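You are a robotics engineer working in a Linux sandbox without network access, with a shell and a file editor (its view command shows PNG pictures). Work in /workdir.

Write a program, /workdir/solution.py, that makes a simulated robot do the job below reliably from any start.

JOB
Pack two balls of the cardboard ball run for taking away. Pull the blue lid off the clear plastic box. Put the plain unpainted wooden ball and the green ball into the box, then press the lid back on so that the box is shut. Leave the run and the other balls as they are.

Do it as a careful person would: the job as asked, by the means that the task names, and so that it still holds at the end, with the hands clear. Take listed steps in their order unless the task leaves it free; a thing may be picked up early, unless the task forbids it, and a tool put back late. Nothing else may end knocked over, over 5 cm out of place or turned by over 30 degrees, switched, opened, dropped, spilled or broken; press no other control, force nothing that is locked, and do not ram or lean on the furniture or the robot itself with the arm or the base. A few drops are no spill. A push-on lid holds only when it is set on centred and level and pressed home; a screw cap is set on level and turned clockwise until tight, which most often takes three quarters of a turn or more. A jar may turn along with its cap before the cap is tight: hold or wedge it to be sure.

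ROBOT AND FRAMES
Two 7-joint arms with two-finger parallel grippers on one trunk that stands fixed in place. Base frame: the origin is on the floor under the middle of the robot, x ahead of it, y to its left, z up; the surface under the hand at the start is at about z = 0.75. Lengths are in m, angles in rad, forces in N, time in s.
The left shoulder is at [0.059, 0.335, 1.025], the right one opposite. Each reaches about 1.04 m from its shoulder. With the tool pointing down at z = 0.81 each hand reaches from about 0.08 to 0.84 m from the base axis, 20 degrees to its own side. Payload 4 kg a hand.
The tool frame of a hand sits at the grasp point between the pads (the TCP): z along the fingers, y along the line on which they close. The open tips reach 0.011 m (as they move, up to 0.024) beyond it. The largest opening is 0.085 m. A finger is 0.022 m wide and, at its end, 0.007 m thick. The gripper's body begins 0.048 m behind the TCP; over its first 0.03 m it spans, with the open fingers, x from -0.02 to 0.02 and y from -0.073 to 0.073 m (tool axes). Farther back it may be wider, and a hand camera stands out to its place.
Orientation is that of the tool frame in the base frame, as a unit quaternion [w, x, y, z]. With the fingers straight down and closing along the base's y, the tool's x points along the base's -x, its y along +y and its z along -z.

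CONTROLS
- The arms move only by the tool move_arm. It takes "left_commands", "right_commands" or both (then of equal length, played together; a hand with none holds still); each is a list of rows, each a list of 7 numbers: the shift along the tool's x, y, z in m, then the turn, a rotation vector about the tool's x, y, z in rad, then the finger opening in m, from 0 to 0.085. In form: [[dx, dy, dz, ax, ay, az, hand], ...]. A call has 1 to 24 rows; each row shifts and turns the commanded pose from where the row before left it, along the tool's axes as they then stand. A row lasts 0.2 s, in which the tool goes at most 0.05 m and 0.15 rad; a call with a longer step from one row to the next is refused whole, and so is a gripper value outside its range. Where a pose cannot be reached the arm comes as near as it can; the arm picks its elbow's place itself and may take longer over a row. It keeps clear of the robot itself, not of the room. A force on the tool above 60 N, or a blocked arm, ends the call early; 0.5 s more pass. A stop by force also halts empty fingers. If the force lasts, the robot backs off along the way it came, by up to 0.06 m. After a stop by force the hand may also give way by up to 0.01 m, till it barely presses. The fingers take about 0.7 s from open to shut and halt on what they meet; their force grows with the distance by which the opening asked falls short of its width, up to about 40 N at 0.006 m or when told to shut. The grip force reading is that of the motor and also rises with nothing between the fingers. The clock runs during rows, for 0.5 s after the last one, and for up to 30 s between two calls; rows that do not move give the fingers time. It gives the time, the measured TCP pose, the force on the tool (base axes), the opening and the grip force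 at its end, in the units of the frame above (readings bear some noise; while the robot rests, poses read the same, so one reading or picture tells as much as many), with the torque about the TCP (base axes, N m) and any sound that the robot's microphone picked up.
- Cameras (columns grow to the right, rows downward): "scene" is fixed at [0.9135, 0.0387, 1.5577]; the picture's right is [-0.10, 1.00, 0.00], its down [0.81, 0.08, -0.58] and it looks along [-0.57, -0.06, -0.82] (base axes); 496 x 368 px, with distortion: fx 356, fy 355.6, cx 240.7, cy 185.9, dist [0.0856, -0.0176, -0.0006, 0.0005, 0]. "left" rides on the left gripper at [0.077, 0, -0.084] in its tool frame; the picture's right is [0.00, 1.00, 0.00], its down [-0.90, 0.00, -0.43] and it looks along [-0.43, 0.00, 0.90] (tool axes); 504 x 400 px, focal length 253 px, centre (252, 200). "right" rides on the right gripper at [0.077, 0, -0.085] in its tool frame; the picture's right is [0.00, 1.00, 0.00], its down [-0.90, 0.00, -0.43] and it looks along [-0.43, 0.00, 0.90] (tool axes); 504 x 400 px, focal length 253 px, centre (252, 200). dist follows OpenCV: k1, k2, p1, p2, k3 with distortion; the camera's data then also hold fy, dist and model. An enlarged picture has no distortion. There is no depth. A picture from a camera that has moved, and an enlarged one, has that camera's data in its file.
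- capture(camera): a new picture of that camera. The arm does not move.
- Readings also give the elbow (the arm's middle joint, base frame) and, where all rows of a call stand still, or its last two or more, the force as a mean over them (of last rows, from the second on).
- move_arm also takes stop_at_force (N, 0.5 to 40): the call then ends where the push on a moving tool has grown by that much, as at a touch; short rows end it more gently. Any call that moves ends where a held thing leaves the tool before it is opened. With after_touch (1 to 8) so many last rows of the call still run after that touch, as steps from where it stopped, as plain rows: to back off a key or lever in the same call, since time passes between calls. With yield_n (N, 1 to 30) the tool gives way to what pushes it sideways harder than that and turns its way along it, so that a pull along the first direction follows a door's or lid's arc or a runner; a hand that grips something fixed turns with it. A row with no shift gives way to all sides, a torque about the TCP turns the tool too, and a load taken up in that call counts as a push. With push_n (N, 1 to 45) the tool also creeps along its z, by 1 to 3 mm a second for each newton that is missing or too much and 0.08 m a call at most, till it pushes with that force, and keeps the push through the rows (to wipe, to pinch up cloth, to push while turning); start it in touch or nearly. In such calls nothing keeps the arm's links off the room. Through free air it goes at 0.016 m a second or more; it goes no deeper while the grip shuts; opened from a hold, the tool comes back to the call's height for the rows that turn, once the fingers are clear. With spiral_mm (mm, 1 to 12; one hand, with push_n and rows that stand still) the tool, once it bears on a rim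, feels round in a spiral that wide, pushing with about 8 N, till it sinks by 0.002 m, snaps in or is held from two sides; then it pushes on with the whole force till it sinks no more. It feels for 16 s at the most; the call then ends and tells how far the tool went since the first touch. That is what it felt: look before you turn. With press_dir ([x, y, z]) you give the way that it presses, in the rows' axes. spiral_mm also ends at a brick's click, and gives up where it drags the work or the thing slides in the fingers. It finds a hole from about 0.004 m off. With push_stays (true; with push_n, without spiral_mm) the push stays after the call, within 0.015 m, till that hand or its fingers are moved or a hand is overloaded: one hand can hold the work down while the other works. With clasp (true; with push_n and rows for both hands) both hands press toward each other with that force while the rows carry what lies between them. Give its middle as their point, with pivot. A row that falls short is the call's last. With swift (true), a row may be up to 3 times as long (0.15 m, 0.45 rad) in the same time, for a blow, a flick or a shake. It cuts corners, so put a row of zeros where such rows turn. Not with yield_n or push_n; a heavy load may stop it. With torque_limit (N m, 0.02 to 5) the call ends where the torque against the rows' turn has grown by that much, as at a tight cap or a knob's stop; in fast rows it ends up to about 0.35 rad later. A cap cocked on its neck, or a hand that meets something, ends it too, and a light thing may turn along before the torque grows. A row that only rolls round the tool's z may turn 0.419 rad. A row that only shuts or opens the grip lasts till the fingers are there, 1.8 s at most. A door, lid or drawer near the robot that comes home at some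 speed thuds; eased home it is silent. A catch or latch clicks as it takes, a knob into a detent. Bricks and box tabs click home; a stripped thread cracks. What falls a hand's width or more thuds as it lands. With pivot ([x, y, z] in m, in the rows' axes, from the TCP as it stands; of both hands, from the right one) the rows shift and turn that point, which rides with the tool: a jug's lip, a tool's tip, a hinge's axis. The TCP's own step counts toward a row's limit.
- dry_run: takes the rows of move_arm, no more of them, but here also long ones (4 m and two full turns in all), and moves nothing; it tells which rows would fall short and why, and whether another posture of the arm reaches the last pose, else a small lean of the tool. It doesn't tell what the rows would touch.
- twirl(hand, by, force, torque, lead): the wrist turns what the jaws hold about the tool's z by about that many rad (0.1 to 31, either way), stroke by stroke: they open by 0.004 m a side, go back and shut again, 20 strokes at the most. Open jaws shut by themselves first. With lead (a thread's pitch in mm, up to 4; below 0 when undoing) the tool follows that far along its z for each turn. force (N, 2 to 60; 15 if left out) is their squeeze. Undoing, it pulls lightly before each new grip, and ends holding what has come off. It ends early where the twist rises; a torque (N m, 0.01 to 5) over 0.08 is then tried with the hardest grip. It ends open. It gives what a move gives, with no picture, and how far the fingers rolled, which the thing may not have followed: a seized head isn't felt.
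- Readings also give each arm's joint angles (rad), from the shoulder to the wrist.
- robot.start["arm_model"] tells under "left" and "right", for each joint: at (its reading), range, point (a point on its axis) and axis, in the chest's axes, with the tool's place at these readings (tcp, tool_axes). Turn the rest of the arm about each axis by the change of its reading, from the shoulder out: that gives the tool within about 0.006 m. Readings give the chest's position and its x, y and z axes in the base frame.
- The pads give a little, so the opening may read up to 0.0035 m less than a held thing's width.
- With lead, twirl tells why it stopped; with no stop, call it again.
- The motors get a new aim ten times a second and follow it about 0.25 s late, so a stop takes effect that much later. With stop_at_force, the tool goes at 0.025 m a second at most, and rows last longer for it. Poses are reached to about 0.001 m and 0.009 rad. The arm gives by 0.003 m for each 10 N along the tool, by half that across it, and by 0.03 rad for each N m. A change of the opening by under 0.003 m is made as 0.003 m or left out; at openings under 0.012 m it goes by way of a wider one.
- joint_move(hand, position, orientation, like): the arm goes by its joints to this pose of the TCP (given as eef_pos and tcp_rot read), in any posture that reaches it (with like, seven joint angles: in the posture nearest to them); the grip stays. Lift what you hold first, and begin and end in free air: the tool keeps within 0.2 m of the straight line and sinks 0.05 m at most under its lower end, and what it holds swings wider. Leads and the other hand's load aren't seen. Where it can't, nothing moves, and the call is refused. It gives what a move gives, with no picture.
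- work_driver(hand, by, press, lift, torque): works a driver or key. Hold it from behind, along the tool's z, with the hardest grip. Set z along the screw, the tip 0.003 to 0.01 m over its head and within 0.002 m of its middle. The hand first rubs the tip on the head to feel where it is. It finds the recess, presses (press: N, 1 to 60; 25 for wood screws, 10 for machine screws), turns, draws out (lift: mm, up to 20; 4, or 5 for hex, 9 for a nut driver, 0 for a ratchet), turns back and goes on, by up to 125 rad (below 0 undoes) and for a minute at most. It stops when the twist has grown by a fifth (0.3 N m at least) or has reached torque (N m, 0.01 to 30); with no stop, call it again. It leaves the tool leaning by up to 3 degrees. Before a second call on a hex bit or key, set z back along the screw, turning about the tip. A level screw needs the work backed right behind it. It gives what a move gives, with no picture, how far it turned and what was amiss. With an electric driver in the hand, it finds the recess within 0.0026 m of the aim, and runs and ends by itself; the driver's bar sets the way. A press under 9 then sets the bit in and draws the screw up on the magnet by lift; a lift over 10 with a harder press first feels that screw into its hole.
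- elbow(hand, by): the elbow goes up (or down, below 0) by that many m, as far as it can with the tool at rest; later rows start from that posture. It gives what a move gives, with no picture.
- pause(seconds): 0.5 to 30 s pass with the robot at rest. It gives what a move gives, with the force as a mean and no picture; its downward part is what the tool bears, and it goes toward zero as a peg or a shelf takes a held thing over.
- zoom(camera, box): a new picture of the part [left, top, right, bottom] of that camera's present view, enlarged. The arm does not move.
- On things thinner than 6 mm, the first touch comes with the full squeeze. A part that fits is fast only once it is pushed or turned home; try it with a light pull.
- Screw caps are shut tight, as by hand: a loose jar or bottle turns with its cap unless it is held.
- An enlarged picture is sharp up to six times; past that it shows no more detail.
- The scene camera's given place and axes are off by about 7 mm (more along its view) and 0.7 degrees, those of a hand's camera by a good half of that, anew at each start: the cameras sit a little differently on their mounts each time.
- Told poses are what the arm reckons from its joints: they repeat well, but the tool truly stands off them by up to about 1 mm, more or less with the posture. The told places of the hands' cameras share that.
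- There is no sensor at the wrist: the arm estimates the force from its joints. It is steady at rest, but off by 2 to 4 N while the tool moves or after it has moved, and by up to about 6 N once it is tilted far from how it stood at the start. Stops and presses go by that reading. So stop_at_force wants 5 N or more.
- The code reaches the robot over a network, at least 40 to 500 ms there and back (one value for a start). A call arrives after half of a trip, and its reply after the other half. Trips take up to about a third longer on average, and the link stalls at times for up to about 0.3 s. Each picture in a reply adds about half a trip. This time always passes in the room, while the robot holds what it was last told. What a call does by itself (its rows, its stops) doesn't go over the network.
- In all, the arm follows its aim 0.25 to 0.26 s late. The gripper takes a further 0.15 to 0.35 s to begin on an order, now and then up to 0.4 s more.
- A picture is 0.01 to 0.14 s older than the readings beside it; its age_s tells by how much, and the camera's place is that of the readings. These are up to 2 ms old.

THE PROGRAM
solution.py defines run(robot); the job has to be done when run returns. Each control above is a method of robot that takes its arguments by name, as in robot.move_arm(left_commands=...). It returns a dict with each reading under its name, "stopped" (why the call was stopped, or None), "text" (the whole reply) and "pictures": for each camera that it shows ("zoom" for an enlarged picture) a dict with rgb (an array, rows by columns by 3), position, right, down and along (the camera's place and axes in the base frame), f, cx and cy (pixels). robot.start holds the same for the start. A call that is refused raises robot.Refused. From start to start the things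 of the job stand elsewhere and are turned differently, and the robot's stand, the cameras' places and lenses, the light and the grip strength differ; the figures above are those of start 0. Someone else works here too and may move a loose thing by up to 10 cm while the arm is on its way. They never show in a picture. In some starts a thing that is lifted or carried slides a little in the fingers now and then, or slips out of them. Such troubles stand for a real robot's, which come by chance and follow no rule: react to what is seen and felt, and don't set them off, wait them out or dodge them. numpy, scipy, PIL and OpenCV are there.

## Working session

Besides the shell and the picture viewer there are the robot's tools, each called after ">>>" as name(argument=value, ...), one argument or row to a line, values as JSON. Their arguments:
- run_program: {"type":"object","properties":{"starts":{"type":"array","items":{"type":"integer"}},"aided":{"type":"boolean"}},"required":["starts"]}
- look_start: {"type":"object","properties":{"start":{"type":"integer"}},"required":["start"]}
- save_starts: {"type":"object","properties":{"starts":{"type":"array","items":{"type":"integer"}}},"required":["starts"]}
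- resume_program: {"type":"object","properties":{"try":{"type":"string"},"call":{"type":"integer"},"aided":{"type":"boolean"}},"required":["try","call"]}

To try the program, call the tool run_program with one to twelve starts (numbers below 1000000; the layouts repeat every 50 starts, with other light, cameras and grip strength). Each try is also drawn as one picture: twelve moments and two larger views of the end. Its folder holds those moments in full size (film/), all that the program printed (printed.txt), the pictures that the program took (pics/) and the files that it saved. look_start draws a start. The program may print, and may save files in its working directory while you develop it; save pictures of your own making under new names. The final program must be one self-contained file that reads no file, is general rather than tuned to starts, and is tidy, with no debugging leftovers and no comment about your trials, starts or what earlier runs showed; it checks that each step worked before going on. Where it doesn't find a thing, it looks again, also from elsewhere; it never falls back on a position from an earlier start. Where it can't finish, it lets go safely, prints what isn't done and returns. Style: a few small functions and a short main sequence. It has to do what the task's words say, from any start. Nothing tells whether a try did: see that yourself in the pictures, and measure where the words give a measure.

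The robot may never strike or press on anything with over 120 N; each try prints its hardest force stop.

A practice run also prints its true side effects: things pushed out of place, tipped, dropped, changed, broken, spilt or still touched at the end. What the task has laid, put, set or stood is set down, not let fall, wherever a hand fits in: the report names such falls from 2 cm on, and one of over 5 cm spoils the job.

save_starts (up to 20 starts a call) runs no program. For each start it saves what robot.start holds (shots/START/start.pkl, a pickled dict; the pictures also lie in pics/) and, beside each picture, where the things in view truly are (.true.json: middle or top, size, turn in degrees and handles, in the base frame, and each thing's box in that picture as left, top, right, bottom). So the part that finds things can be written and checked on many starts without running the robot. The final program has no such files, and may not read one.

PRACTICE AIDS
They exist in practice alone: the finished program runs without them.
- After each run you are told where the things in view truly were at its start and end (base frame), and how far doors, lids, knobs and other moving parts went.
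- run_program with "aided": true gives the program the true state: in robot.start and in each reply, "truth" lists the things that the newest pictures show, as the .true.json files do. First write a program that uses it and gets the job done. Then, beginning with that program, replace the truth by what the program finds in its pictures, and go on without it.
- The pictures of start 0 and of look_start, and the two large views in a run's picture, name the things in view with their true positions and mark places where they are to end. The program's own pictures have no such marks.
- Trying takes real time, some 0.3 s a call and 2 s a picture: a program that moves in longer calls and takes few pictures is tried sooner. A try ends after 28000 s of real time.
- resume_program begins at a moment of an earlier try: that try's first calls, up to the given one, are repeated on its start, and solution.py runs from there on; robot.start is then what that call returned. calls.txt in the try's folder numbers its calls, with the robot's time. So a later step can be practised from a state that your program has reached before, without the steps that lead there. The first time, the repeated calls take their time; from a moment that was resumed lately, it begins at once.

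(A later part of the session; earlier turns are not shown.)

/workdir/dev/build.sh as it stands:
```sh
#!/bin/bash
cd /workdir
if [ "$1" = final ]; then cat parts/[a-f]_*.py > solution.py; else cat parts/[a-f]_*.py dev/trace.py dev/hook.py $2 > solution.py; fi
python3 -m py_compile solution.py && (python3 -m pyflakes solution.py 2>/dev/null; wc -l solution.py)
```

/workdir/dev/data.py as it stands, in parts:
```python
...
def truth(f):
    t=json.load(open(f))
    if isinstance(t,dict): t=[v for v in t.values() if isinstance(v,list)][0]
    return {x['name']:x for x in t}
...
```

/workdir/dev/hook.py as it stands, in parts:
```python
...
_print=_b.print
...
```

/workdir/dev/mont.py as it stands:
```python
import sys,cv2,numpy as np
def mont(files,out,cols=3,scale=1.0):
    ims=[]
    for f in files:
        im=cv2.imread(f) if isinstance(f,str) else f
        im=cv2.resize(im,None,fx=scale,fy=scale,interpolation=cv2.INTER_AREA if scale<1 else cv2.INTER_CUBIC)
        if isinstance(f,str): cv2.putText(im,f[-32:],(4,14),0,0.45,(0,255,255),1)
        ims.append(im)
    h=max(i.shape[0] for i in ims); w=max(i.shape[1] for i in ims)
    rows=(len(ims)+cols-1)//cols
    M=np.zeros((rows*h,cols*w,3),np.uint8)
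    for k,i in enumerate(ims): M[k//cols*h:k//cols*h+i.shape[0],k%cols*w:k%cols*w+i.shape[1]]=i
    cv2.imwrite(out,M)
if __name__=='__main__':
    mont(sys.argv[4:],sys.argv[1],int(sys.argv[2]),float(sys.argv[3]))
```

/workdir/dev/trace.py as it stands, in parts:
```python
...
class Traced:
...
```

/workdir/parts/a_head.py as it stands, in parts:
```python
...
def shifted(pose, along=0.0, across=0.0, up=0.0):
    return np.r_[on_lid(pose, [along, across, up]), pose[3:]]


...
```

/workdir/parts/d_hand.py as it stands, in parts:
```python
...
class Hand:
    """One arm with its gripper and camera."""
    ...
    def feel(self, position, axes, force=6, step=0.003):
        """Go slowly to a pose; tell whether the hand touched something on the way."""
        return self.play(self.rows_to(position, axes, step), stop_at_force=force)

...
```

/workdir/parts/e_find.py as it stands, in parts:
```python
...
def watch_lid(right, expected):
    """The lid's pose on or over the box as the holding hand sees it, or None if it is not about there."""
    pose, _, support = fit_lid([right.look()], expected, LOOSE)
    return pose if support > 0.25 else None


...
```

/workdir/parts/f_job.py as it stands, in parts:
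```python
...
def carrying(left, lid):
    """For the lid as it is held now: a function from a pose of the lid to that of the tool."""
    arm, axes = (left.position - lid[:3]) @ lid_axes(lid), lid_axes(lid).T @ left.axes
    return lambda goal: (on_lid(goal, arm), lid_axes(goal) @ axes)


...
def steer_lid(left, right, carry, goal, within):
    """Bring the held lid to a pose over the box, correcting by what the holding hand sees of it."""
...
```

```bash
cd /workdir; cat dev/trace.py dev/hook.py; ls runs/028_start0 runs/028_start0/film | head -50; grep -n "" runs/028_start0/trace.txt | sed -n '150,420p' | cut -c1-220
```

```text
# ---- development tracing
import json as _json, os as _os
class Traced:
    def __init__(s, robot):
        s._r = robot; s.start = robot.start; s.Refused = robot.Refused; s.truth = {}; s.n = 0
        s._note(robot.start)
    def _note(s, r):
        for t in r.get('truth') or []:
            if t['name'] in ('stock box', 'lid', 'green ball', 'wooden ball'):
                old = s.truth.get(t['name'])
                if old is None or np.abs(np.subtract(old['centre'], t['centre'])).max() > 0.0015 or old['tilt'] != t['tilt'] and 'ball' not in t['name']:
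                    print('      TRUE', t['name'], t['centre'], t['yaw'], t['tilt'])
                s.truth[t['name']] = t
    def __getattr__(s, name):
        f = getattr(s._r, name)
        def call(**kw):
            r = f(**kw); s.n += 1
            if name in ('move_arm', 'joint_move'):
                h = 'left' if 'left_commands' in kw or kw.get('hand') == 'left' else 'right'
                opt = {k: v for k, v in kw.items() if not k.endswith('commands')}
                extra = [l for l in r['text'].splitlines() if not l.startswith(('left', 'right', 'chest', 'time_s', 'stopped in'))]
                print(f"  #{s.n} t={r['time_s']:.1f} {h[0]} {np.round(r[h+'_eef_pos'],4).tolist()} F={np.round(r[h+'_ft_force']).astype(int).tolist()} w={r[h+'_grip_width']:.4f} {opt or ''} {(r['stopped'] or '')[11:90]} {extra or ''}"+(f" J={np.round(r[h+'_joint angles'],2).tolist()}" if name=='joint_move' or np.abs(np.array(r[h+'_joint angles'])[[0,2,4,6]]).max()>2.95 else ''))
            if name in ('capture', 'zoom'):
                s._note(r)
                for k, p in r['pictures'].items():
                    print(f"  #{s.n} PIC {kw['camera']} {k}")
                    _os.makedirs('data', exist_ok=True)
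                    np.savez_compressed(f'data/{s.n:03d}_{kw["camera"]}_{k}.npz', truth=_json.dumps([t for t in r.get('truth') or [] if 'key' not in t['name']]), **{a: b for a, b in p.items() if b is not None})
            return r
        return call

# ---- development hooks
import builtins as _b, sys as _sys
_log=open('trace.txt','w')
_print=_b.print
def tprint(*a): _print(*a,file=_log,flush=True)
def print(*a):
    tprint(*a)
    if a and not str(a[0]).startswith('  '): _print(*a)
np.set_printoptions(suppress=True,precision=4,linewidth=170)
def _spy(name,show):
    f=globals()[name]
    def g(*a,**k):
        r=f(*a,**k); tprint('    '+name,show(r,*a)); return r
    g.__name__=name; globals()[name]=g
_spy('fit_ball',lambda r,v,c,n:f'{n} {r[0]} {r[1]:.2f}')
_spy('fit_lid',lambda r,*a:f'{r[0]} {r[2]:.2f}'+(f' mount {r[1]}' if len(a)>3 else ''))
_spy('clutter',lambda r,*a:r)
_spy('misalignment',lambda r,p,o:f'{r:.4f} {(p-o)*1000}')
for _n in ('hold_box','choose_lid_place','take_lid_off','pack_ball','set_lid_on','shut_box'): _spy(_n,lambda r,*a:f'DONE {r}')
_run=run
def run(robot): _run(Traced(robot))
runs/028_start0:
calls.txt
data
film
film.png
pics
printed.txt
solution.py
trace.txt

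runs/028_start0/film:
00_0s.png
01_20s.png
02_46s.png
03_65s.png
04_90s.png
05_109s.png
06_137s.png
07_163s.png
08_203s.png
09_240s.png
10_295s.png
11_332s.png
150:    fit_lid [ 0.4551 -0.0724  0.8252  0.1316  0.1189  1.5753] 0.99
151:  #126 t=183.4 l [0.4589, 0.0101, 0.9014] F=[0, 1, 0] w=0.0280   
152:  #127 t=186.1 l [0.458, 0.0095, 0.8468] F=[-1, 1, 1] w=0.0280 {'stop_at_force': 10}  
153:  #128 t=186.9 l [0.4598, 0.0092, 0.8476] F=[0, 2, 0] w=0.0280   
154:  #129 t=188.7 l [0.4575, 0.0082, 0.8339] F=[-1, 1, 2] w=0.0280 {'stop_at_force': 6}  
155:  #130 t=190.2 l [0.4572, 0.0081, 0.8332] F=[-1, 0, 0] w=0.0000   
156:shut_box: the left hand did not get hold of the lid's rim
157:  #131 t=191.8 l [0.4665, 0.0161, 0.9024] F=[-1, 0, -1] w=0.0000   
158:  #133 PIC right right
159:    fit_lid [ 0.4511 -0.0598  0.8214 -0.0012  0.1043  1.5613] 0.64
160:    misalignment 0.0397 [  0.118   39.7311   3.5735  -3.7296 102.5572 -14.6055]
161:  #134 t=194.8 l [0.3651, 0.1005, 0.9069] F=[-1, 0, 1] w=0.0000   
162:  #136 PIC left left
163:    fit_lid [ 0.4648 -0.0862  0.7879 -0.6568  0.0926  1.5623] 0.58
164:  #137 t=198.0 l [0.4833, -0.0654, 0.9169] F=[-1, 1, -1] w=0.0000   
165:  #139 PIC left left
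166:    fit_lid [ 0.451  -0.0602  0.821   0.0078  0.1003  1.5505] 0.96
167:    fit_lid [ 0.451  -0.0602  0.821   0.0078  0.1003  1.5505] 0.96
168:  #140 t=200.3 l [0.4768, -0.0411, 0.9512] F=[0, 0, -1] w=0.0000   
169:  #142 PIC left left
170:    fit_lid [ 0.4512 -0.0601  0.8213  0.0109  0.1032  1.5499] 0.97
171:    fit_lid [ 0.4512 -0.0601  0.8213  0.0109  0.1032  1.5499] 0.97
172:  #143 t=202.9 l [0.4533, 0.022, 0.9002] F=[-1, 0, 0] w=0.0280   
173:  #144 t=205.8 l [0.4524, 0.0206, 0.8449] F=[0, 0, 0] w=0.0280 {'stop_at_force': 10}  
174:  #145 t=206.6 l [0.4541, 0.0228, 0.845] F=[0, 1, 0] w=0.0280   
175:  #146 t=207.3 l [0.4526, 0.0207, 0.8454] F=[-1, 0, 0] w=0.0280   
176:  #147 t=208.1 l [0.4534, 0.0219, 0.8442] F=[1, 0, 1] w=0.0280   
177:  #148 t=208.9 l [0.4538, 0.0209, 0.8454] F=[0, -1, 0] w=0.0280   
178:  #149 t=210.6 l [0.453, 0.0202, 0.8304] F=[-2, 2, 1] w=0.0280 {'stop_at_force': 6}  
179:  #150 t=212.0 l [0.453, 0.0203, 0.8304] F=[-2, 2, 0] w=0.0000   
180:shut_box: the left hand did not get hold of the lid's rim
181:  #151 t=213.6 l [0.4532, 0.0275, 0.8999] F=[0, 1, 0] w=0.0000   
182:  #153 PIC right right
183:    fit_lid [ 0.4506 -0.046   0.8204 -0.0037  0.1216  1.5699] 0.62
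184:    misalignment 0.0536 [ -0.4336  53.5954   2.6133  -6.1612 119.8741  -5.9166]
185:  #154 t=216.2 l [0.3647, 0.0999, 0.9071] F=[-2, 0, 0] w=0.0000   
186:  #156 PIC left left
187:    fit_lid [ 0.4653 -0.0763  0.7913 -0.4315  0.0785  1.5938] 0.54
188:  #157 t=219.4 l [0.4875, -0.055, 0.9198] F=[0, 1, -3] w=0.0000   
189:  #159 PIC left left
190:    fit_lid [ 0.451  -0.0468  0.8204  0.0037  0.1161  1.559 ] 0.98
191:    fit_lid [ 0.451  -0.0468  0.8204  0.0037  0.1161  1.5591] 0.98
192:  #160 t=221.7 l [0.4766, -0.0272, 0.9503] F=[-1, 2, -1] w=0.0000   
193:  #162 PIC left left
194:    fit_lid [ 0.4509 -0.0471  0.8205  0.0154  0.1166  1.5595] 0.99
195:    fit_lid [ 0.4509 -0.0471  0.8205  0.0155  0.1166  1.5595] 0.99
196:  #163 t=224.2 l [0.4519, 0.0351, 0.901] F=[0, 1, 1] w=0.0280   
197:  #164 t=227.1 l [0.4524, 0.0343, 0.8425] F=[0, 0, 2] w=0.0280 {'stop_at_force': 10}  
198:  #165 t=228.7 l [0.4518, 0.033, 0.8283] F=[-1, 0, 1] w=0.0280 {'stop_at_force': 6}  
199:  #166 t=230.0 l [0.4518, 0.0331, 0.8283] F=[-1, 0, 1] w=0.0000  row 1 (left hand): the held thing left the tool; the commanded pose is now the  
200:shut_box: the left hand did not get hold of the lid's rim
201:  #167 t=231.5 l [0.4534, 0.0413, 0.8975] F=[-1, 1, 0] w=0.0000   
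202:  #169 PIC right right
203:    fit_lid [ 0.4572 -0.0946  0.8267  0.028   0.0459  1.7845] 0.20
204:  #170 t=234.2 l [0.3645, 0.1003, 0.9068] F=[0, 1, -2] w=0.0000   
205:  #172 PIC left left
206:    fit_lid [ 0.4499 -0.0283  0.8161  0.0012  0.1788  1.5836] 0.65
207:  #173 t=237.3 l [0.4745, -0.0087, 0.9459] F=[0, 2, -1] w=0.0000   
208:  #175 PIC left left
209:    fit_lid [ 0.4499 -0.0272  0.8183  0.0159  0.1529  1.5915] 0.99
210:    fit_lid [ 0.4499 -0.0272  0.8183  0.0159  0.1528  1.5915] 0.99
211:  #176 t=239.8 l [0.4475, 0.055, 0.9003] F=[-1, 1, -1] w=0.0280   
212:  #177 t=243.0 l [0.4495, 0.0563, 0.8381] F=[0, 0, 0] w=0.0280 {'stop_at_force': 10}  
213:  #178 t=243.7 l [0.4497, 0.0565, 0.8385] F=[0, 0, 0] w=0.0280   
214:  #179 t=244.5 l [0.4486, 0.055, 0.8373] F=[0, 0, 0] w=0.0280   
215:  #180 t=246.0 l [0.4485, 0.0531, 0.8228] F=[0, 1, 0] w=0.0280 {'stop_at_force': 6}  
216:  #181 t=247.4 l [0.4486, 0.0532, 0.8227] F=[0, 1, 0] w=0.0120   
217:  #182 t=249.6 l [0.4483, 0.0536, 0.8606] F=[0, 1, 0] w=0.0120 {'stop_at_force': 10}  
218:  #183 t=250.7 l [0.4503, -0.011, 0.8716] F=[0, 2, -2] w=0.0120   
219:  #184 t=252.5 l [0.4508, -0.0099, 0.8601] F=[-1, 0, 0] w=0.0120 {'stop_at_force': 6}  
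220:  #186 PIC right right
221:    fit_lid [ 0.4503 -0.0885  0.8455 -0.0133  0.0865  1.5862] 0.51
222:    misalignment 0.0072 [ -0.6977   0.9608   1.7111 -15.8343  84.7675  10.3439]
223:  #187 t=255.0 l [0.4525, -0.013, 0.8655] F=[-2, 2, -1] w=0.0120 {'stop_at_force': 6}  
224:  #189 PIC right right
225:    fit_lid [ 0.4512 -0.0899  0.8433  0.0058 -0.0032  1.5637] 0.61
226:    misalignment 0.0010 [  0.1534  -0.3828  -0.4767   3.3026  -4.9648 -12.1262]
227:  #190 t=257.2 l [0.4521, -0.0225, 0.8664] F=[0, 1, -2] w=0.0120 {'stop_at_force': 10}  
228:  #191 t=259.2 l [0.4512, -0.0234, 0.8537] F=[0, 2, 1] w=0.0120 {'stop_at_force': 6}  
229:  #193 PIC right right
230:    fit_lid [ 0.4508 -0.1003  0.8326  0.0067  0.004   1.5703] 0.66
231:    misalignment 0.0007 [-0.2595 -0.746   0.8187  4.1755  2.2774 -5.5979]
232:  #194 t=262.3 l [0.4505, -0.0226, 0.8489] F=[0, 2, 1] w=0.0120 {'stop_at_force': 6} row 6 (left hand): the force on the tool changed by as much as was asked; the c 
233:  #195 t=263.5 l [0.4506, -0.0225, 0.8489] F=[1, 2, 0] w=0.0275   
234:  #196 t=265.1 l [0.4523, -0.0285, 0.9189] F=[0, 1, 1] w=0.0275   
235:    set_lid_on DONE None
236:  #198 PIC right right
237:    fit_lid [ 0.4477 -0.0996  0.8239 -0.1596  0.0003  1.5675] 0.70
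238:    misalignment 0.0138 [  -3.3279   -0.0794    6.1407 -162.1487   -1.4298   -8.3695]
239:shut_box: the lid does not sit level on the box
240:  #200 PIC right right
241:    fit_lid [ 0.4477 -0.0996  0.8239 -0.1594  0.      1.5671] 0.70
242:    misalignment 0.0137 [  -3.3128   -0.0782    6.157  -161.8693   -1.729    -8.719 ]
243:  #201 t=269.3 l [0.3648, 0.0997, 0.906] F=[-1, 0, -1] w=0.0275   
244:  #203 PIC left left
245:    fit_lid [ 0.465  -0.0841  0.835   0.3987 -0.3375  2.4029] 0.31
246:    fit_lid [ 0.4915 -0.0895  0.7897  0.4827 -0.0052  2.3098] 0.33
247:  #204 t=273.5 l [0.6315, 0.0007, 1.0093] F=[0, -1, -1] w=0.0848   
248:  #206 PIC left left
249:  #207 t=276.6 l [0.4805, 0.0508, 1.0109] F=[1, 1, 2] w=0.0848   
250:  #209 PIC left left
251:    fit_lid [ 0.4461 -0.1008  0.8233 -0.1649 -0.0069  1.5549] 0.79
252:    fit_lid [ 0.4462 -0.1008  0.8233 -0.1646 -0.0069  1.5554] 0.78
253:  #210 t=280.2 l [0.4716, -0.0795, 0.9538] F=[-1, -1, -1] w=0.0848   
254:  #212 PIC left left
255:    fit_lid [ 0.4471 -0.0996  0.8244 -0.1482  0.0162  1.5506] 0.97
256:    fit_lid [ 0.4471 -0.0996  0.8244 -0.1482  0.0161  1.5506] 0.97
257:  #213 t=283.9 l [0.4442, -0.0215, 0.8992] F=[-1, -1, 1] w=0.0280   
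258:  #214 t=286.3 l [0.4436, -0.0201, 0.8536] F=[0, 2, 0] w=0.0280 {'stop_at_force': 10}  
259:  #215 t=287.0 l [0.4438, -0.0203, 0.8554] F=[-1, 0, 0] w=0.0280   
260:  #216 t=288.8 l [0.4457, -0.0213, 0.843] F=[-2, 1, 4] w=0.0285 {'stop_at_force': 6}  
261:  #217 t=290.1 l [0.4469, -0.0205, 0.8404] F=[1, 0, 3] w=0.0120   
262:  #218 t=292.2 l [0.4463, -0.021, 0.8711] F=[-1, 1, -1] w=0.0120 {'stop_at_force': 10}  
263:  #219 t=293.2 l [0.4511, -0.011, 0.8729] F=[0, -1, -2] w=0.0120   
264:  #220 t=295.0 l [0.4522, -0.0098, 0.8614] F=[0, 2, 2] w=0.0120 {'stop_at_force': 6}  
265:  #222 PIC right right
266:    fit_lid [ 0.4539 -0.0882  0.8396  0.1269  0.0089  1.5793] 0.61
267:    misalignment 0.0105 [  2.8184   1.3503  -4.1192 124.3982   7.1342   3.4541]
268:  #223 t=297.6 l [0.4468, -0.012, 0.865] F=[0, 1, -2] w=0.0120 {'stop_at_force': 6}  
269:  #225 PIC right right
270:    fit_lid [ 0.4514 -0.0906  0.8427  0.0072 -0.0033  1.5807] 0.59
271:    misalignment 0.0011 [ 0.3874 -1.0557 -1.0154  4.7233 -5.0388  4.8548]
272:  #226 t=299.7 l [0.4462, -0.0203, 0.8667] F=[0, 0, -1] w=0.0120 {'stop_at_force': 10}  
273:  #227 t=301.7 l [0.4474, -0.0206, 0.8538] F=[0, 0, 0] w=0.0120 {'stop_at_force': 6}  
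274:  #229 PIC right right
275:    fit_lid [ 0.4521 -0.0994  0.8322  0.0057  0.0043  1.5752] 0.65
276:    misalignment 0.0011 [ 1.0725  0.1347  0.3842  3.2184  2.569  -0.6388]
277:  #230 t=303.7 l [0.4464, -0.0212, 0.8538] F=[-1, 2, 0] w=0.0120 {'stop_at_force': 6}  
278:  #232 PIC right right
279:    fit_lid [ 0.4511 -0.0994  0.8313  0.0066 -0.0054  1.5753] 0.64
280:    misalignment 0.0006 [ 0.0362  0.1466 -0.443   4.0851 -7.1377 -0.5145]
281:  #233 t=306.6 l [0.4458, -0.0215, 0.849] F=[0, 1, 2] w=0.0120 {'stop_at_force': 6} row 6 (left hand): the force on the tool changed by as much as was asked; the c 
282:  #234 t=307.7 l [0.4458, -0.0215, 0.849] F=[0, 1, 1] w=0.0275   
283:  #235 t=309.3 l [0.4363, -0.0218, 0.9186] F=[-1, 2, 1] w=0.0275   
284:    set_lid_on DONE None
285:  #237 PIC right right
286:    fit_lid [ 0.4515 -0.099   0.819   0.002   0.0018  1.5728] 0.72
287:    misalignment 0.0005 [ 0.5141  0.5417  1.1753 -0.5455  0.0832 -3.0911]
288:  #238 t=312.4 l [0.4516, -0.0963, 0.9007] F=[-1, 0, 0] w=0.0000   
289:  #239 t=315.4 l [0.4512, -0.0961, 0.8438] F=[1, 1, -1] w=0.0000 {'stop_at_force': 10}  
290:  #240 t=319.0 l [0.4509, -0.096, 0.839] F=[0, 0, 0] w=0.0000 {'stop_at_force': 5} row 15 (left hand): the force on the tool changed by as much as was asked; the  
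291:  #241 t=321.6 l [0.4514, -0.0969, 0.8371] F=[-4, 7, 25] w=0.0000 {'push_n': 25}  ['heard: snap']
292:  #242 t=323.7 l [0.4512, -0.0963, 0.8827] F=[0, 1, -1] w=0.0000   
293:  #243 t=324.4 l [0.451, -0.0977, 0.9001] F=[0, 0, 0] w=0.0000   
294:  #245 PIC right right
295:    fit_lid [ 0.4512 -0.0994  0.8178  0.0026  0.0018  1.573 ] 0.73
296:    misalignment 0.0002 [ 0.1756  0.1791  0.0189  0.1088  0.0263 -2.9015]
297:    shut_box DONE None
298:Both balls are in the box and it is shut.
299:  #246 t=326.8 r [0.4498, -0.1518, 0.7718] F=[-1, -1, -2] w=0.0853   
300:  #247 t=328.4 r [0.4496, -0.2182, 0.7958] F=[0, 0, -3] w=0.0853   
301:  #248 t=330.2 r [0.4497, -0.2178, 0.8997] F=[-1, 2, -3] w=0.0853   
302:  #249 t=332.0 l [0.452, -0.0985, 1.0102] F=[0, 1, 0] w=0.0000   
```

```bash
cd /workdir; for d in runs/02[1-8]_*; do [ -f $d/trace.txt ] && { echo $d; grep -B5 -A3 "set_lid_on DONE" $d/trace.txt | grep -E "misalignment|stop_at_force" | cut -c1-150; }; done 2>/dev/null | head -150; cat dev/shape.py | head -40
```

```text
runs/021_start11
    misalignment 0.0006 [ 0.5616 -0.4854  2.8423  1.1742  2.375   1.8958]
    misalignment 0.0005 [ 0.4846 -0.2956  1.254  -1.4975  0.1456  2.9139]
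runs/021_start13
    misalignment 0.0004 [ 0.325  -0.2427  3.3316  4.9332  2.0097  0.6947]
runs/021_start14
    misalignment 0.0004 [-0.337   0.0323  3.4165 -4.3565 -1.242  -2.3534]
runs/021_start17
    misalignment 0.0005 [ 0.2566  0.5334  3.4617  1.0641 -0.5533  3.7374]
runs/021_start2
    misalignment 0.0003 [-0.0513 -0.1744  3.3965  3.6082 -1.6621  0.5699]
runs/022_start13
runs/023_start0
    misalignment 0.0004 [ 0.4208  0.047   2.3183  2.0648 -3.8243  3.186 ]
    misalignment 0.0003 [ 0.3255  0.0981  1.189  -0.3923  0.5022  2.6047]
runs/023_start1
    misalignment 0.0006 [0.5925 0.1813 3.3715 0.1036 4.4794 2.0611]
    misalignment 0.0002 [ 0.2346  0.1419  1.1773 -0.3456 -0.1224 -0.8549]
runs/023_start3
    misalignment 0.0004 [-0.1319 -0.4291  3.3045  4.7087 -0.9449 -4.1421]
    misalignment 0.0004 [-0.0178 -0.441   1.1944 -0.3505  0.2797 -2.5582]
runs/023_start4
    misalignment 0.0002 [-0.086  -0.0534  2.6966  1.675  -2.1296 -2.0253]
    misalignment 0.0001 [-0.0647 -0.0126  1.1982  0.0509 -0.038  -1.7396]
runs/023_start5
    misalignment 0.0009 [ 0.2763 -0.1965  3.0379 10.459   0.1337  4.3196]
    misalignment 0.0001 [ 0.0202 -0.0079  1.1828 -0.0126  0.4978  1.5076]
runs/023_start6
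    misalignment 0.0005 [ 0.1759  0.069   2.8225  0.6307 -5.4368 -0.3755]
    misalignment 0.0002 [ 0.2184  0.127   1.1963 -0.1601  0.7429 -0.4198]
runs/024_start1
runs/025_start1
runs/026_start10
    misalignment 0.0004 [-0.3315  0.0153  3.3072  4.3538  0.2031 -1.0299]
    misalignment 0.0002 [-0.1536 -0.0342  1.192  -0.7648  0.1638 -0.2796]
runs/026_start12
    misalignment 0.0003 [0.1717 0.1788 3.0142 0.3628 3.3479 0.9519]
    misalignment 0.0002 [0.2494 0.1578 1.1331 0.2633 0.1484 0.4257]
runs/026_start15
runs/026_start16
    misalignment 0.0006 [-0.3552  0.5603  2.7573 -2.7574 -1.3561 -1.0686]
    misalignment 0.0005 [-0.1072  0.4725  1.2039  1.1677 -0.1519  0.1771]
runs/026_start18
    misalignment 0.0003 [ 0.0279 -0.0516  3.0085 -0.3818 -0.0861 -3.6223]
    misalignment 0.0003 [ 0.0462 -0.0348  1.199   0.1807 -0.2395 -3.4677]
runs/026_start19
    misalignment 0.0003 [ 0.0316 -0.2597  3.1502 -0.2106 -0.1912  1.107 ]
    misalignment 0.0001 [ 0.047  -0.1315  1.1991 -0.0768  0.0755  1.1769]
runs/026_start7
    misalignment 0.0005 [ 0.4095 -0.2955  3.1304 -6.0097 -0.9758  3.797 ]
    misalignment 0.0004 [ 0.4119 -0.2951  1.2116 -0.1664 -0.0632  3.2882]
runs/026_start9
    misalignment 0.0007 [ 0.068   0.7395  3.0815 -1.3603 -0.1557 -1.0169]
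    misalignment 0.0007 [ 0.021   0.6768  1.2727 -0.7172  0.4239 -1.0015]
runs/027_start15
runs/027_start20
runs/027_start21
    misalignment 0.0007 [-0.7437  0.1785  0.2669 -1.0237  2.9171 -4.1741]
  #114 t=164.3 l [0.4992, -0.0212, 0.8408] F=[0, 0, 0] w=0.0119 {'stop_at_force': 6}  
    misalignment 0.0002 [0.1811 0.0494 1.2198 0.6866 0.0739 2.5692]
runs/027_start7
runs/028_start0
    misalignment 0.0007 [-0.2595 -0.746   0.8187  4.1755  2.2774 -5.5979]
  #194 t=262.3 l [0.4505, -0.0226, 0.8489] F=[0, 2, 1] w=0.0120 {'stop_at_force': 6} row 6 (left hand): the force on the tool changed by as much as wa
    misalignment 0.0138 [  -3.3279   -0.0794    6.1407 -162.1487   -1.4298   -8.3695]
    misalignment 0.0006 [ 0.0362  0.1466 -0.443   4.0851 -7.1377 -0.5145]
  #233 t=306.6 l [0.4458, -0.0215, 0.849] F=[0, 1, 2] w=0.0120 {'stop_at_force': 6} row 6 (left hand): the force on the tool changed by as much as was
    misalignment 0.0005 [ 0.5141  0.5417  1.1753 -0.5455  0.0832 -3.0911]
runs/028_start15
    misalignment 0.0005 [-0.0356 -0.2341 -0.0526 -6.2882 -0.6504  5.5852]
  #133 t=230.4 l [0.4947, -0.0237, 0.8494] F=[0, 2, 1] w=0.0122 {'stop_at_force': 6} row 6 (left hand): the force on the tool changed by as much as wa
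    misalignment 0.0003 [-0.1454  0.1759  1.2371  0.2935  0.4933  3.2401]
runs/028_start18
    misalignment 0.0005 [-0.2026 -0.0704 -0.443  -5.8163 -0.2257 -1.9822]
  #109 t=171.2 l [0.4499, -0.0206, 0.8471] F=[1, -1, 0] w=0.0119 {'stop_at_force': 6} row 6 (left hand): the force on the tool changed by as much as w
    misalignment 0.0006 [ 0.5982  0.3433  1.1014 -0.0482 -0.2543  1.2243]
runs/028_start20
    misalignment 0.0005 [-0.1083 -0.2918  0.0569  3.4466  5.5383 -5.451 ]
  #137 t=244.1 l [0.4493, 0.0285, 0.8479] F=[1, 0, -2] w=0.0120 {'stop_at_force': 6} row 6 (left hand): the force on the tool changed by as much as wa
    misalignment 0.0002 [ 0.0447  0.1249  1.2323  0.4276 -0.0734 -2.7028]
import sys; sys.path.insert(0,'dev')
from vis import *
files=[('runs/003_start0/pics/005_right.png',0,0),('runs/003_start0/pics/011_right.png',0,0),('runs/003_start0/pics/012_zoom.png',0,0),('runs/006_start0/pics/006_right.png',0,0),('runs/006_start0/pics/009_right.png',0,0),('shots/0/pics/000_right.png',0,0),('shots/0/pics/000_left.png',1,0),('runs/006_start0/pics/017_left.png',1,1),('runs/009_start0/pics/017_left.png',1,1),('runs/006_start0/pics/014_right.png',0,1),('runs/003_start0/pics/001_zoom.png',2,0),('runs/004_start0/pics/037_zoom.png',0,0)]
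pics=[load(f[0]) for f in files]
x=np.r_[0.085,0.049,0.024,-0.017,0.005,0.005,np.zeros(18),0,0,0]
def un(x): return x[:6],x[6:24].reshape(3,6),[np.array([0.45,-0.1,0.8177,0,0,np.pi/2]),np.array([0.45+x[24],-0.1+x[25],0.8177,0,0,np.pi/2+x[26]])]
for reach in [20,14,8,5,4,3]:
    s,m,P=un(x); E=[edges(p,model(s),P[f[2]],m[f[1]],reach*p['f']/253 if p['f']<700 else reach*2) for p,f in zip(pics,files)]
    def res(x,split=False):
        s,m,P=un(x); pts=model(s); out=[]
        for p,f,(i,j,t,e,n) in zip(pics,files,E):
            out.append(((project(p,place(P[f[2]],pts[i]*(1-t)+pts[j]*t),m[f[1]])-e)*n).sum(1)*253/max(p['f'],253)*(3 if f[1]==2 else 1))
        if split: return out
        return np.r_[np.concatenate(out),(m/[.004,.004,.004,.007,.007,.007]).ravel()]
    x=least_squares(res,x,loss='soft_l1',f_scale=0.5,x_scale=0.001).x
s,m,P=un(x); np.set_printoptions(suppress=True,precision=2); print(s*1000); print(m*1000); print(x[24:]*1000)
ims=[]
for p,f,r,Ee in zip(pics,files,res(x,True),E):
    print(f[0],len(r),np.round([r.mean(),r.std()],2) if len(r) else '')
    im=p['rgb'][...,::-1].copy(); uv=project(p,place(P[f[2]],model(s)),m[f[1]])
    cv2.polylines(im,[np.int32(cv2.convexHull(np.float32(uv-.5))*16)],True,(0,255,0),1,cv2.LINE_AA,4)
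    for e in Ee[3]: cv2.circle(im,tuple(np.int32(e)),1,(0,0,255),-1)
    ims.append(im)
from mont import mont; mont(ims,'view/a.png',4,0.9)
```

```bash
cd /workdir; for d in runs/026_start10 runs/026_start12 runs/026_start18 runs/023_start3 runs/027_start21 runs/028_start18; do echo $d; grep -B22 "set_lid_on DONE" $d/trace.txt | grep -E "misalignment|stop_at_force" | cut -c1-190; done; diff runs/027_start21/solution.py runs/028_start0/solution.py | head -120
```

```text
runs/026_start10
  #117 t=185.8 l [0.4504, -0.0213, 0.848] F=[1, 0, 3] w=0.0120 {'stop_at_force': 6} row 4 (left hand): the force on the tool changed by as much as was asked; the c 
    misalignment 0.0008 [ 0.7558 -0.2239  9.4791  3.299  -2.2576  2.6224]
  #120 t=188.8 l [0.4505, -0.0215, 0.8478] F=[1, 0, 2] w=0.0120 {'stop_at_force': 6} row 4 (left hand): the force on the tool changed by as much as was asked; the c 
    misalignment 0.0005 [ 0.5284 -0.3219  9.4363 -2.4001 -1.6462  0.4527]
  #123 t=191.9 l [0.4503, -0.0214, 0.848] F=[1, 1, 2] w=0.0120 {'stop_at_force': 6} row 4 (left hand): the force on the tool changed by as much as was asked; the c 
    misalignment 0.0006 [ 0.5921 -0.2903  9.2631  1.2318 -2.8454  0.1739]
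  #126 t=194.9 l [0.4503, -0.0212, 0.8472] F=[1, 0, 1] w=0.0120 {'stop_at_force': 6} row 4 (left hand): the force on the tool changed by as much as was asked; the c 
    misalignment 0.0005 [ 0.5432 -0.2891  9.1754  3.3773  0.1409 -1.4941]
  #129 t=198.0 l [0.4494, -0.0209, 0.8417] F=[2, -1, 1] w=0.0120 {'stop_at_force': 6}  
    misalignment 0.0004 [-0.3315  0.0153  3.3072  4.3538  0.2031 -1.0299]
runs/026_start12
  #120 t=186.0 l [0.3291, 0.0167, 0.7968] F=[-1, 0, 1] w=0.0280 {'stop_at_force': 6} row 6 (left hand): the force on the tool changed by as much as was asked; the c 
  #122 t=191.5 l [0.3286, 0.017, 0.8786] F=[0, 0, 0] w=0.0120 {'stop_at_force': 10}  
  #124 t=195.0 l [0.4516, -0.0108, 0.864] F=[1, -2, 1] w=0.0120 {'stop_at_force': 10}  
    misalignment 0.0113 [ 1.1136 11.3154 25.5758 -8.3427  3.0213 11.9406]
  #127 t=198.3 l [0.4516, -0.0219, 0.8646] F=[-1, -2, 0] w=0.0120 {'stop_at_force': 6}  
    misalignment 0.0003 [-0.089   0.083  25.8919  0.7255 -1.181   3.7214]
  #130 t=201.7 l [0.4523, -0.0217, 0.8527] F=[1, -2, 1] w=0.0120 {'stop_at_force': 6}  
    misalignment 0.0007 [ 0.1673  0.0325 13.9685  2.0591 -2.3592 -7.6767]
  #133 t=205.0 l [0.4514, -0.0215, 0.8411] F=[1, 0, 1] w=0.0120 {'stop_at_force': 6}  
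    misalignment 0.0003 [0.1717 0.1788 3.0142 0.3628 3.3479 0.9519]
runs/026_start18
  #128 t=191.9 l [0.4502, -0.0113, 0.8634] F=[2, 0, 1] w=0.0119 {'stop_at_force': 10}  
    misalignment 0.0095 [-0.231   9.4748 26.3407  0.0872  2.0702 -0.6814]
  #131 t=194.9 l [0.4509, -0.0208, 0.8633] F=[2, 0, 0] w=0.0119 {'stop_at_force': 6}  
    misalignment 0.0002 [ 0.2032 -0.1578 26.249  -0.6276  1.8934 -1.0035]
  #134 t=198.2 l [0.4512, -0.0205, 0.8512] F=[0, -1, 2] w=0.0119 {'stop_at_force': 6}  
    misalignment 0.0014 [ 1.3887  0.0663 14.2623 -0.7947  0.7884  5.0159]
  #137 t=200.3 l [0.4501, -0.0208, 0.8514] F=[1, -1, 2] w=0.0119 {'stop_at_force': 6}  
    misalignment 0.0003 [-0.3381 -0.0484 14.0554 -1.1509 -0.1312 -3.2101]
  #140 t=203.5 l [0.4505, -0.0208, 0.8402] F=[3, 0, 2] w=0.0119 {'stop_at_force': 6}  
    misalignment 0.0003 [ 0.0279 -0.0516  3.0085 -0.3818 -0.0861 -3.6223]
runs/023_start3
  #105 t=155.8 l [0.3253, 0.0178, 0.7964] F=[0, 0, 1] w=0.0280 {'stop_at_force': 6} row 6 (left hand): the force on the tool changed by as much as was asked; the c 
  #107 t=161.0 l [0.3248, 0.0186, 0.8781] F=[0, 0, -2] w=0.0119 {'stop_at_force': 10}  
  #109 t=164.6 l [0.4497, -0.0113, 0.8644] F=[-1, 1, 0] w=0.0119 {'stop_at_force': 10}  
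    misalignment 0.0099 [-0.1413  9.941  26.3339  4.129   0.6598 -3.4385]
  #112 t=167.6 l [0.4484, -0.0207, 0.8636] F=[0, 0, -2] w=0.0119 {'stop_at_force': 6}  
    misalignment 0.0008 [-0.7862 -0.1208 25.7561  5.5492 -0.0882 -5.0448]
  #115 t=171.4 l [0.449, -0.0207, 0.8526] F=[0, -1, -1] w=0.0119 {'stop_at_force': 6}  
    misalignment 0.0005 [ 0.5128 -0.0824 14.5003 -5.5543  2.5828  0.9692]
  #118 t=174.6 l [0.449, -0.0209, 0.8415] F=[-1, 0, 0] w=0.0119 {'stop_at_force': 6}  
    misalignment 0.0004 [-0.1319 -0.4291  3.3045  4.7087 -0.9449 -4.1421]
runs/027_start21
  #99 t=144.8 l [0.3742, 0.0183, 0.8086] F=[1, 0, -1] w=0.0281 {'stop_at_force': 10}  
  #100 t=146.3 l [0.3736, 0.0182, 0.7963] F=[1, 0, 3] w=0.0281 {'stop_at_force': 6}  
  #102 t=151.6 l [0.3745, 0.0187, 0.8767] F=[2, -1, -3] w=0.0119 {'stop_at_force': 10}  
  #104 t=154.7 l [0.5003, 0.0088, 0.8669] F=[0, 0, 2] w=0.0119 {'stop_at_force': 6}  
    misalignment 0.0024 [  2.4105  -0.0181  -0.1997  -7.0168 -13.6257  -1.9204]
  #107 t=157.7 l [0.4984, -0.0205, 0.866] F=[1, 1, -2] w=0.0119 {'stop_at_force': 10}  
  #108 t=159.4 l [0.4983, -0.021, 0.8507] F=[0, -1, -1] w=0.0119 {'stop_at_force': 6}  
    misalignment 0.0009 [ 0.4838  0.1389 -0.6122 -0.1263  4.492  10.6905]
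  #111 t=161.4 l [0.4985, -0.021, 0.8521] F=[-1, -2, -1] w=0.0119 {'stop_at_force': 6}  
    misalignment 0.0007 [-0.7437  0.1785  0.2669 -1.0237  2.9171 -4.1741]
  #114 t=164.3 l [0.4992, -0.0212, 0.8408] F=[0, 0, 0] w=0.0119 {'stop_at_force': 6}  
runs/028_start18
  #96 t=150.9 l [0.342, 0.1596, 0.8088] F=[2, 0, 2] w=0.0280 {'stop_at_force': 10}  
  #97 t=152.5 l [0.342, 0.1592, 0.7957] F=[1, 0, 6] w=0.0280 {'stop_at_force': 6}  
  #99 t=157.7 l [0.3425, 0.1602, 0.8734] F=[1, 0, 0] w=0.0119 {'stop_at_force': 10}  
  #102 t=163.6 l [0.4493, -0.0108, 0.8627] F=[1, 0, 2] w=0.0119 {'stop_at_force': 6}  
    misalignment 0.0011 [-0.7518 -1.0852 -0.5281  4.125   1.2386 -3.3034]
  #105 t=166.0 l [0.4497, -0.0197, 0.8646] F=[2, 1, 1] w=0.0119 {'stop_at_force': 10}  
  #106 t=168.0 l [0.4496, -0.0201, 0.8514] F=[3, -1, 1] w=0.0119 {'stop_at_force': 6}  
    misalignment 0.0005 [-0.2026 -0.0704 -0.443  -5.8163 -0.2257 -1.9822]
  #109 t=171.2 l [0.4499, -0.0206, 0.8471] F=[1, -1, 0] w=0.0119 {'stop_at_force': 6} row 6 (left hand): the force on the tool changed by as much as was asked; the c 
180c180,181
<     good = (blue[i, j - 8] > 5) & (blue[i, j + 8] < -15) & (peak > 3) & ~flap
---
>     inside, outside = blue[i, j - 8], blue[i, j + 8]
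>     good = (inside > 5) & (outside < np.minimum(5, inside - 20)) & (peak > 3) & ~flap
310,311c311,312
<     grid = np.stack(np.meshgrid(*[np.arange(-5, 6)] * 3), -1).reshape(-1, 3)
<     for step in (0.0005, 0.00015, 0.00005):
---
>     for step, count in ((0.0005, 15), (0.00015, 5), (0.00005, 5)):
>         grid = np.mgrid[-count:count + 1, -count:count + 1, -5:6].reshape(3, -1).T
440c441
< SEARCH_PLACES = [(0.17, 0.1), (0.03, 0.03), (0.03, 0.33), (-0.1, 0.1), (0.18, 0.33), (-0.1, 0.33)]
---
> SEARCH_PLACES = [(0.18, 0.1), (0.03, 0.15), (-0.1, 0.1), (-0.08, 0.35), (0.18, 0.33), (0.24, 0.05), (0.1, -0.1)]
447a449
>             hand.opening = WIDE
474c476
<     return pose if support > 0.2 else None
---
>     return pose if support > 0.25 else None
535c537
<               for along, across in ((0.04, 0.125), (0.12, 0.125), (0.2, 0.02), (0.08, -0.125))]
---
>               for along, across in ((0.18, 0.11), (0.19, 0), (0.04, 0.125), (0.08, -0.125))]
557,568c559,561
< def steer_lid(left, right, carry, goal, within):
<     """Bring the held lid to a pose over the box, correcting by what the holding hand sees."""
<     for _ in range(5):
<         left.feel(*carry(goal), step=0.003)
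<         lid = watch_lid(right, goal)
<         if lid is None:
<             raise Trouble("the lid is not where the hand took it")
<         carry = carrying(left, lid)
<         if misalignment(lid, goal) < within:
<             break
<     return carry
< 
---
> def raised(lid):
>     """The lid moved straight up until its flaps clear the box."""
>     return np.r_[at_height(lid, max(SHUT_TOP + 0.038, lid[2] + 0.02)), lid[3:]]
570,572d562
< def shown(box):
<     """The lid just clear of the box and far enough from the holding hand's camera to fit its view."""
<     return shifted(box, along=0.03, up=0.029)
573a564,566
> def past_end(box):
>     """The lid leaves and meets the box lengthwise, because over a long side it would turn over if it fell."""
>     return raised(shifted(box, along=0.19))
575,576d567
< def lies_aside(lid, box):
<     return lid[2] < LYING_TOP + 0.008 and beside(box, lid[:3]) > 0.03
578,579c569
< 
< def take_lid_off(left, right, box, place):
---
> def take_lid_off(left, box, place):
582,583d571
<     if lies_aside(lid, box):
<         return lid
586,588c574,576
<     left.move(*carry(np.r_[at_height(lid, shown(box)[2]), lid[3:]]), step=0.004, within=0.005)
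<     carry = steer_lid(left, right, carry, shown(box), within=0.006)
<     left.move(*carry(np.r_[at_height(place, SHUT_TOP + 0.035), place[3:]]), step=0.025, within=0.006)
---
>     left.move(*carry(raised(lid)), step=0.005, within=0.005)
>     left.move(*carry(past_end(box)), step=0.025, within=0.006)
>     left.move(*carry(raised(place)), step=0.025, within=0.006)
593c581
<     if not lies_aside(lid, box):
---
>     if lid[2] > LYING_TOP + 0.008 or beside(box, lid[:3]) < 0.03:
660a649,661
> def steer_lid(left, right, carry, goal, within):
>     """Bring the held lid to a pose over the box, correcting by what the holding hand sees of it."""
>     for _ in range(5):
>         left.feel(*carry(goal), step=0.002)
>         lid = watch_lid(right, goal)
>         if lid is None:
>             break
>         carry = carrying(left, lid)
>         if misalignment(lid, goal) < within:
>             break
>     return carry
> 
> 
662c663
<     """Fetch the lid and lower it over the box's edge, centred and level as the holding hand sees it."""
---
>     """Fetch the lid and lower it over the box's edge, centred and level."""
666,669c667,672
<     left.ease(*carry(np.r_[at_height(lid, max(SHUT_TOP + 0.04, lid[2] + 0.015)), lid[3:]]))
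<     left.move(*carry(shifted(shown(box), up=0.011)), step=0.025)
<     carry = steer_lid(left, right, carry, shown(box), within=0.003)
<     left.ease(*carry(shifted(box, up=0.029)), within=0.001)
---
>     left.ease(*carry(raised(lid)))
>     if beside(box, lid[:3]) > 0:
>         left.move(*carry(past_end(box)), step=0.025, within=0.006)
>     left.move(*carry(raised(shifted(box, along=0.01))), step=0.025)
>     carry = steer_lid(left, right, carry, shifted(box, along=0.01, up=0.026), within=0.003)
>     left.ease(*carry(shifted(box, up=0.027)), within=0.001)
727c730
<         lid = persist(take_lid_off, left, right, box, place)
---
>         lid = persist(take_lid_off, left, box, place)
```

```bash
cd /workdir; grep -E "mount|hold_box DONE|choose_lid_place DONE" runs/028_start18/trace.txt; sed -n '100,112p' runs/028_start18/calls.txt | cut -c1-200; cat dev/e13.py
```

```text
    fit_lid [ 0.4503 -0.1008  0.8177  0.      0.      1.5678] 0.74 mount [-0.0013 -0.0001 -0.002   0.0002 -0.0004 -0.0001]
    hold_box DONE [ 0.449  -0.0996  0.8172  0.0001 -0.0004  1.5625]
    fit_lid [ 0.4488 -0.099   0.8177 -0.      0.      1.5591] 0.89 mount [-0.0006 -0.0001  0.0086 -0.0003  0.0013  0.0001]
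    choose_lid_place DONE [0.3405 0.0813 0.7765 0.     0.     1.5625]
100 159.3 s move_arm
101 161.6 s move_arm
102 163.6 s move_arm
103 164.7 s pause
104 164.8 s capture
105 166.0 s move_arm
106 168.0 s move_arm
107 169.2 s pause
108 169.3 s capture
109 171.2 s move_arm
110 172.2 s move_arm
111 173.8 s move_arm
112 174.9 s pause

def run(robot):
    robot=Traced(robot)
    left=Hand(robot,'left'); left.opening=0
    box=np.array([0.4998,-0.0486,0.8176,0.0,0.0,1.566])
    def lidz():
        r=robot.capture(camera='right')
        t=[t for t in r['truth'] if t['name']=='lid'][0]
        return t['centre'],t['tilt']
    axes, panel = pointing_down(box[5] + np.pi / 2), on_lid(box, [0.003, 0, TIP - RIM_HEIGHT])
    for k in range(20):
        v=k%5
        left.sounds=''
        left.opening=0
        left.travel(panel+0.006*UP,axes)
        if v==0: left.feel(panel-0.005*UP,axes,force=5,step=0.0008)
        if v==1: left.play(left.rows_to(panel-0.005*UP,axes,0.0005))
        if v==2: pass
        if v==3: left.feel(panel-0.005*UP,axes,force=5,step=0.0003)
        if v==4: left.feel(panel-0.005*UP,axes,force=5,step=0.003)
        s1=left.sounds
        left.play([np.zeros(6)]*10,push_n=25)
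        s2=left.sounds
        left.rise(CLEAR)
        z=lidz()
        left.sounds=''
        try:
            pinch_lid(left,box,False)
            p,R=left.position,left.axes
            left.move(p+0.012*UP,R,step=0.004)
            z2=lidz()
            left.feel(p+0.001*UP,R,step=0.002)
            left.release()
        except Trouble as e:
            _print(e); left.let_go()
        _print('V',v,repr(s1),repr(s2),z,'| redo',left.sounds,z2,lidz())
```

```bash
cd /workdir; cat > dev/e14.py <<'EOF'

def run(robot):
    robot=Traced(robot)
    left,right=Hand(robot,'left'),Hand(robot,'right'); left.opening=0; right.opening=0.0575
    right.mount=np.array([-0.0013,-0.0001,-0.002,0.0002,-0.0004,-0.0001])
    box=np.array([0.449,-0.0996,0.8172,0.0001,-0.0004,1.5625])
    def tr():
        t=robot.truth['lid']; b=robot.truth['stock box']
        return np.round((np.array(t['centre'])-b['centre'])*1000,1),t['yaw'],b['yaw'],t['tilt']
    lid=watch_lid(right,shifted(box,up=0.014)); carry=carrying(left,lid)
    for step in (0.002,0.003):
      for a,c in [(0,0),(0,0),(0,0),(0.0007,0),(-0.0007,0),(0,0.0007),(0,-0.0007)]:
        g=shifted(box,along=a,across=c,up=0.014)
        carry=steer_lid(left,right,carry,g,0.0006)
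        l0=watch_lid(right,g); t0=tr()
        s=left.feel(*carry(shifted(g,up=-0.011)),step=step)
        l1=watch_lid(right,shifted(g,up=-0.008))
        _print(step,a,c,'stop' if s else 'ok',np.round((l0-box)*1000,1),t0[0],'->',np.round((l1-box)*1000,1),tr())
        carry=carrying(left,l1)
EOF
dev/build.sh dev dev/e14.py
```

```text
813 solution.py
```

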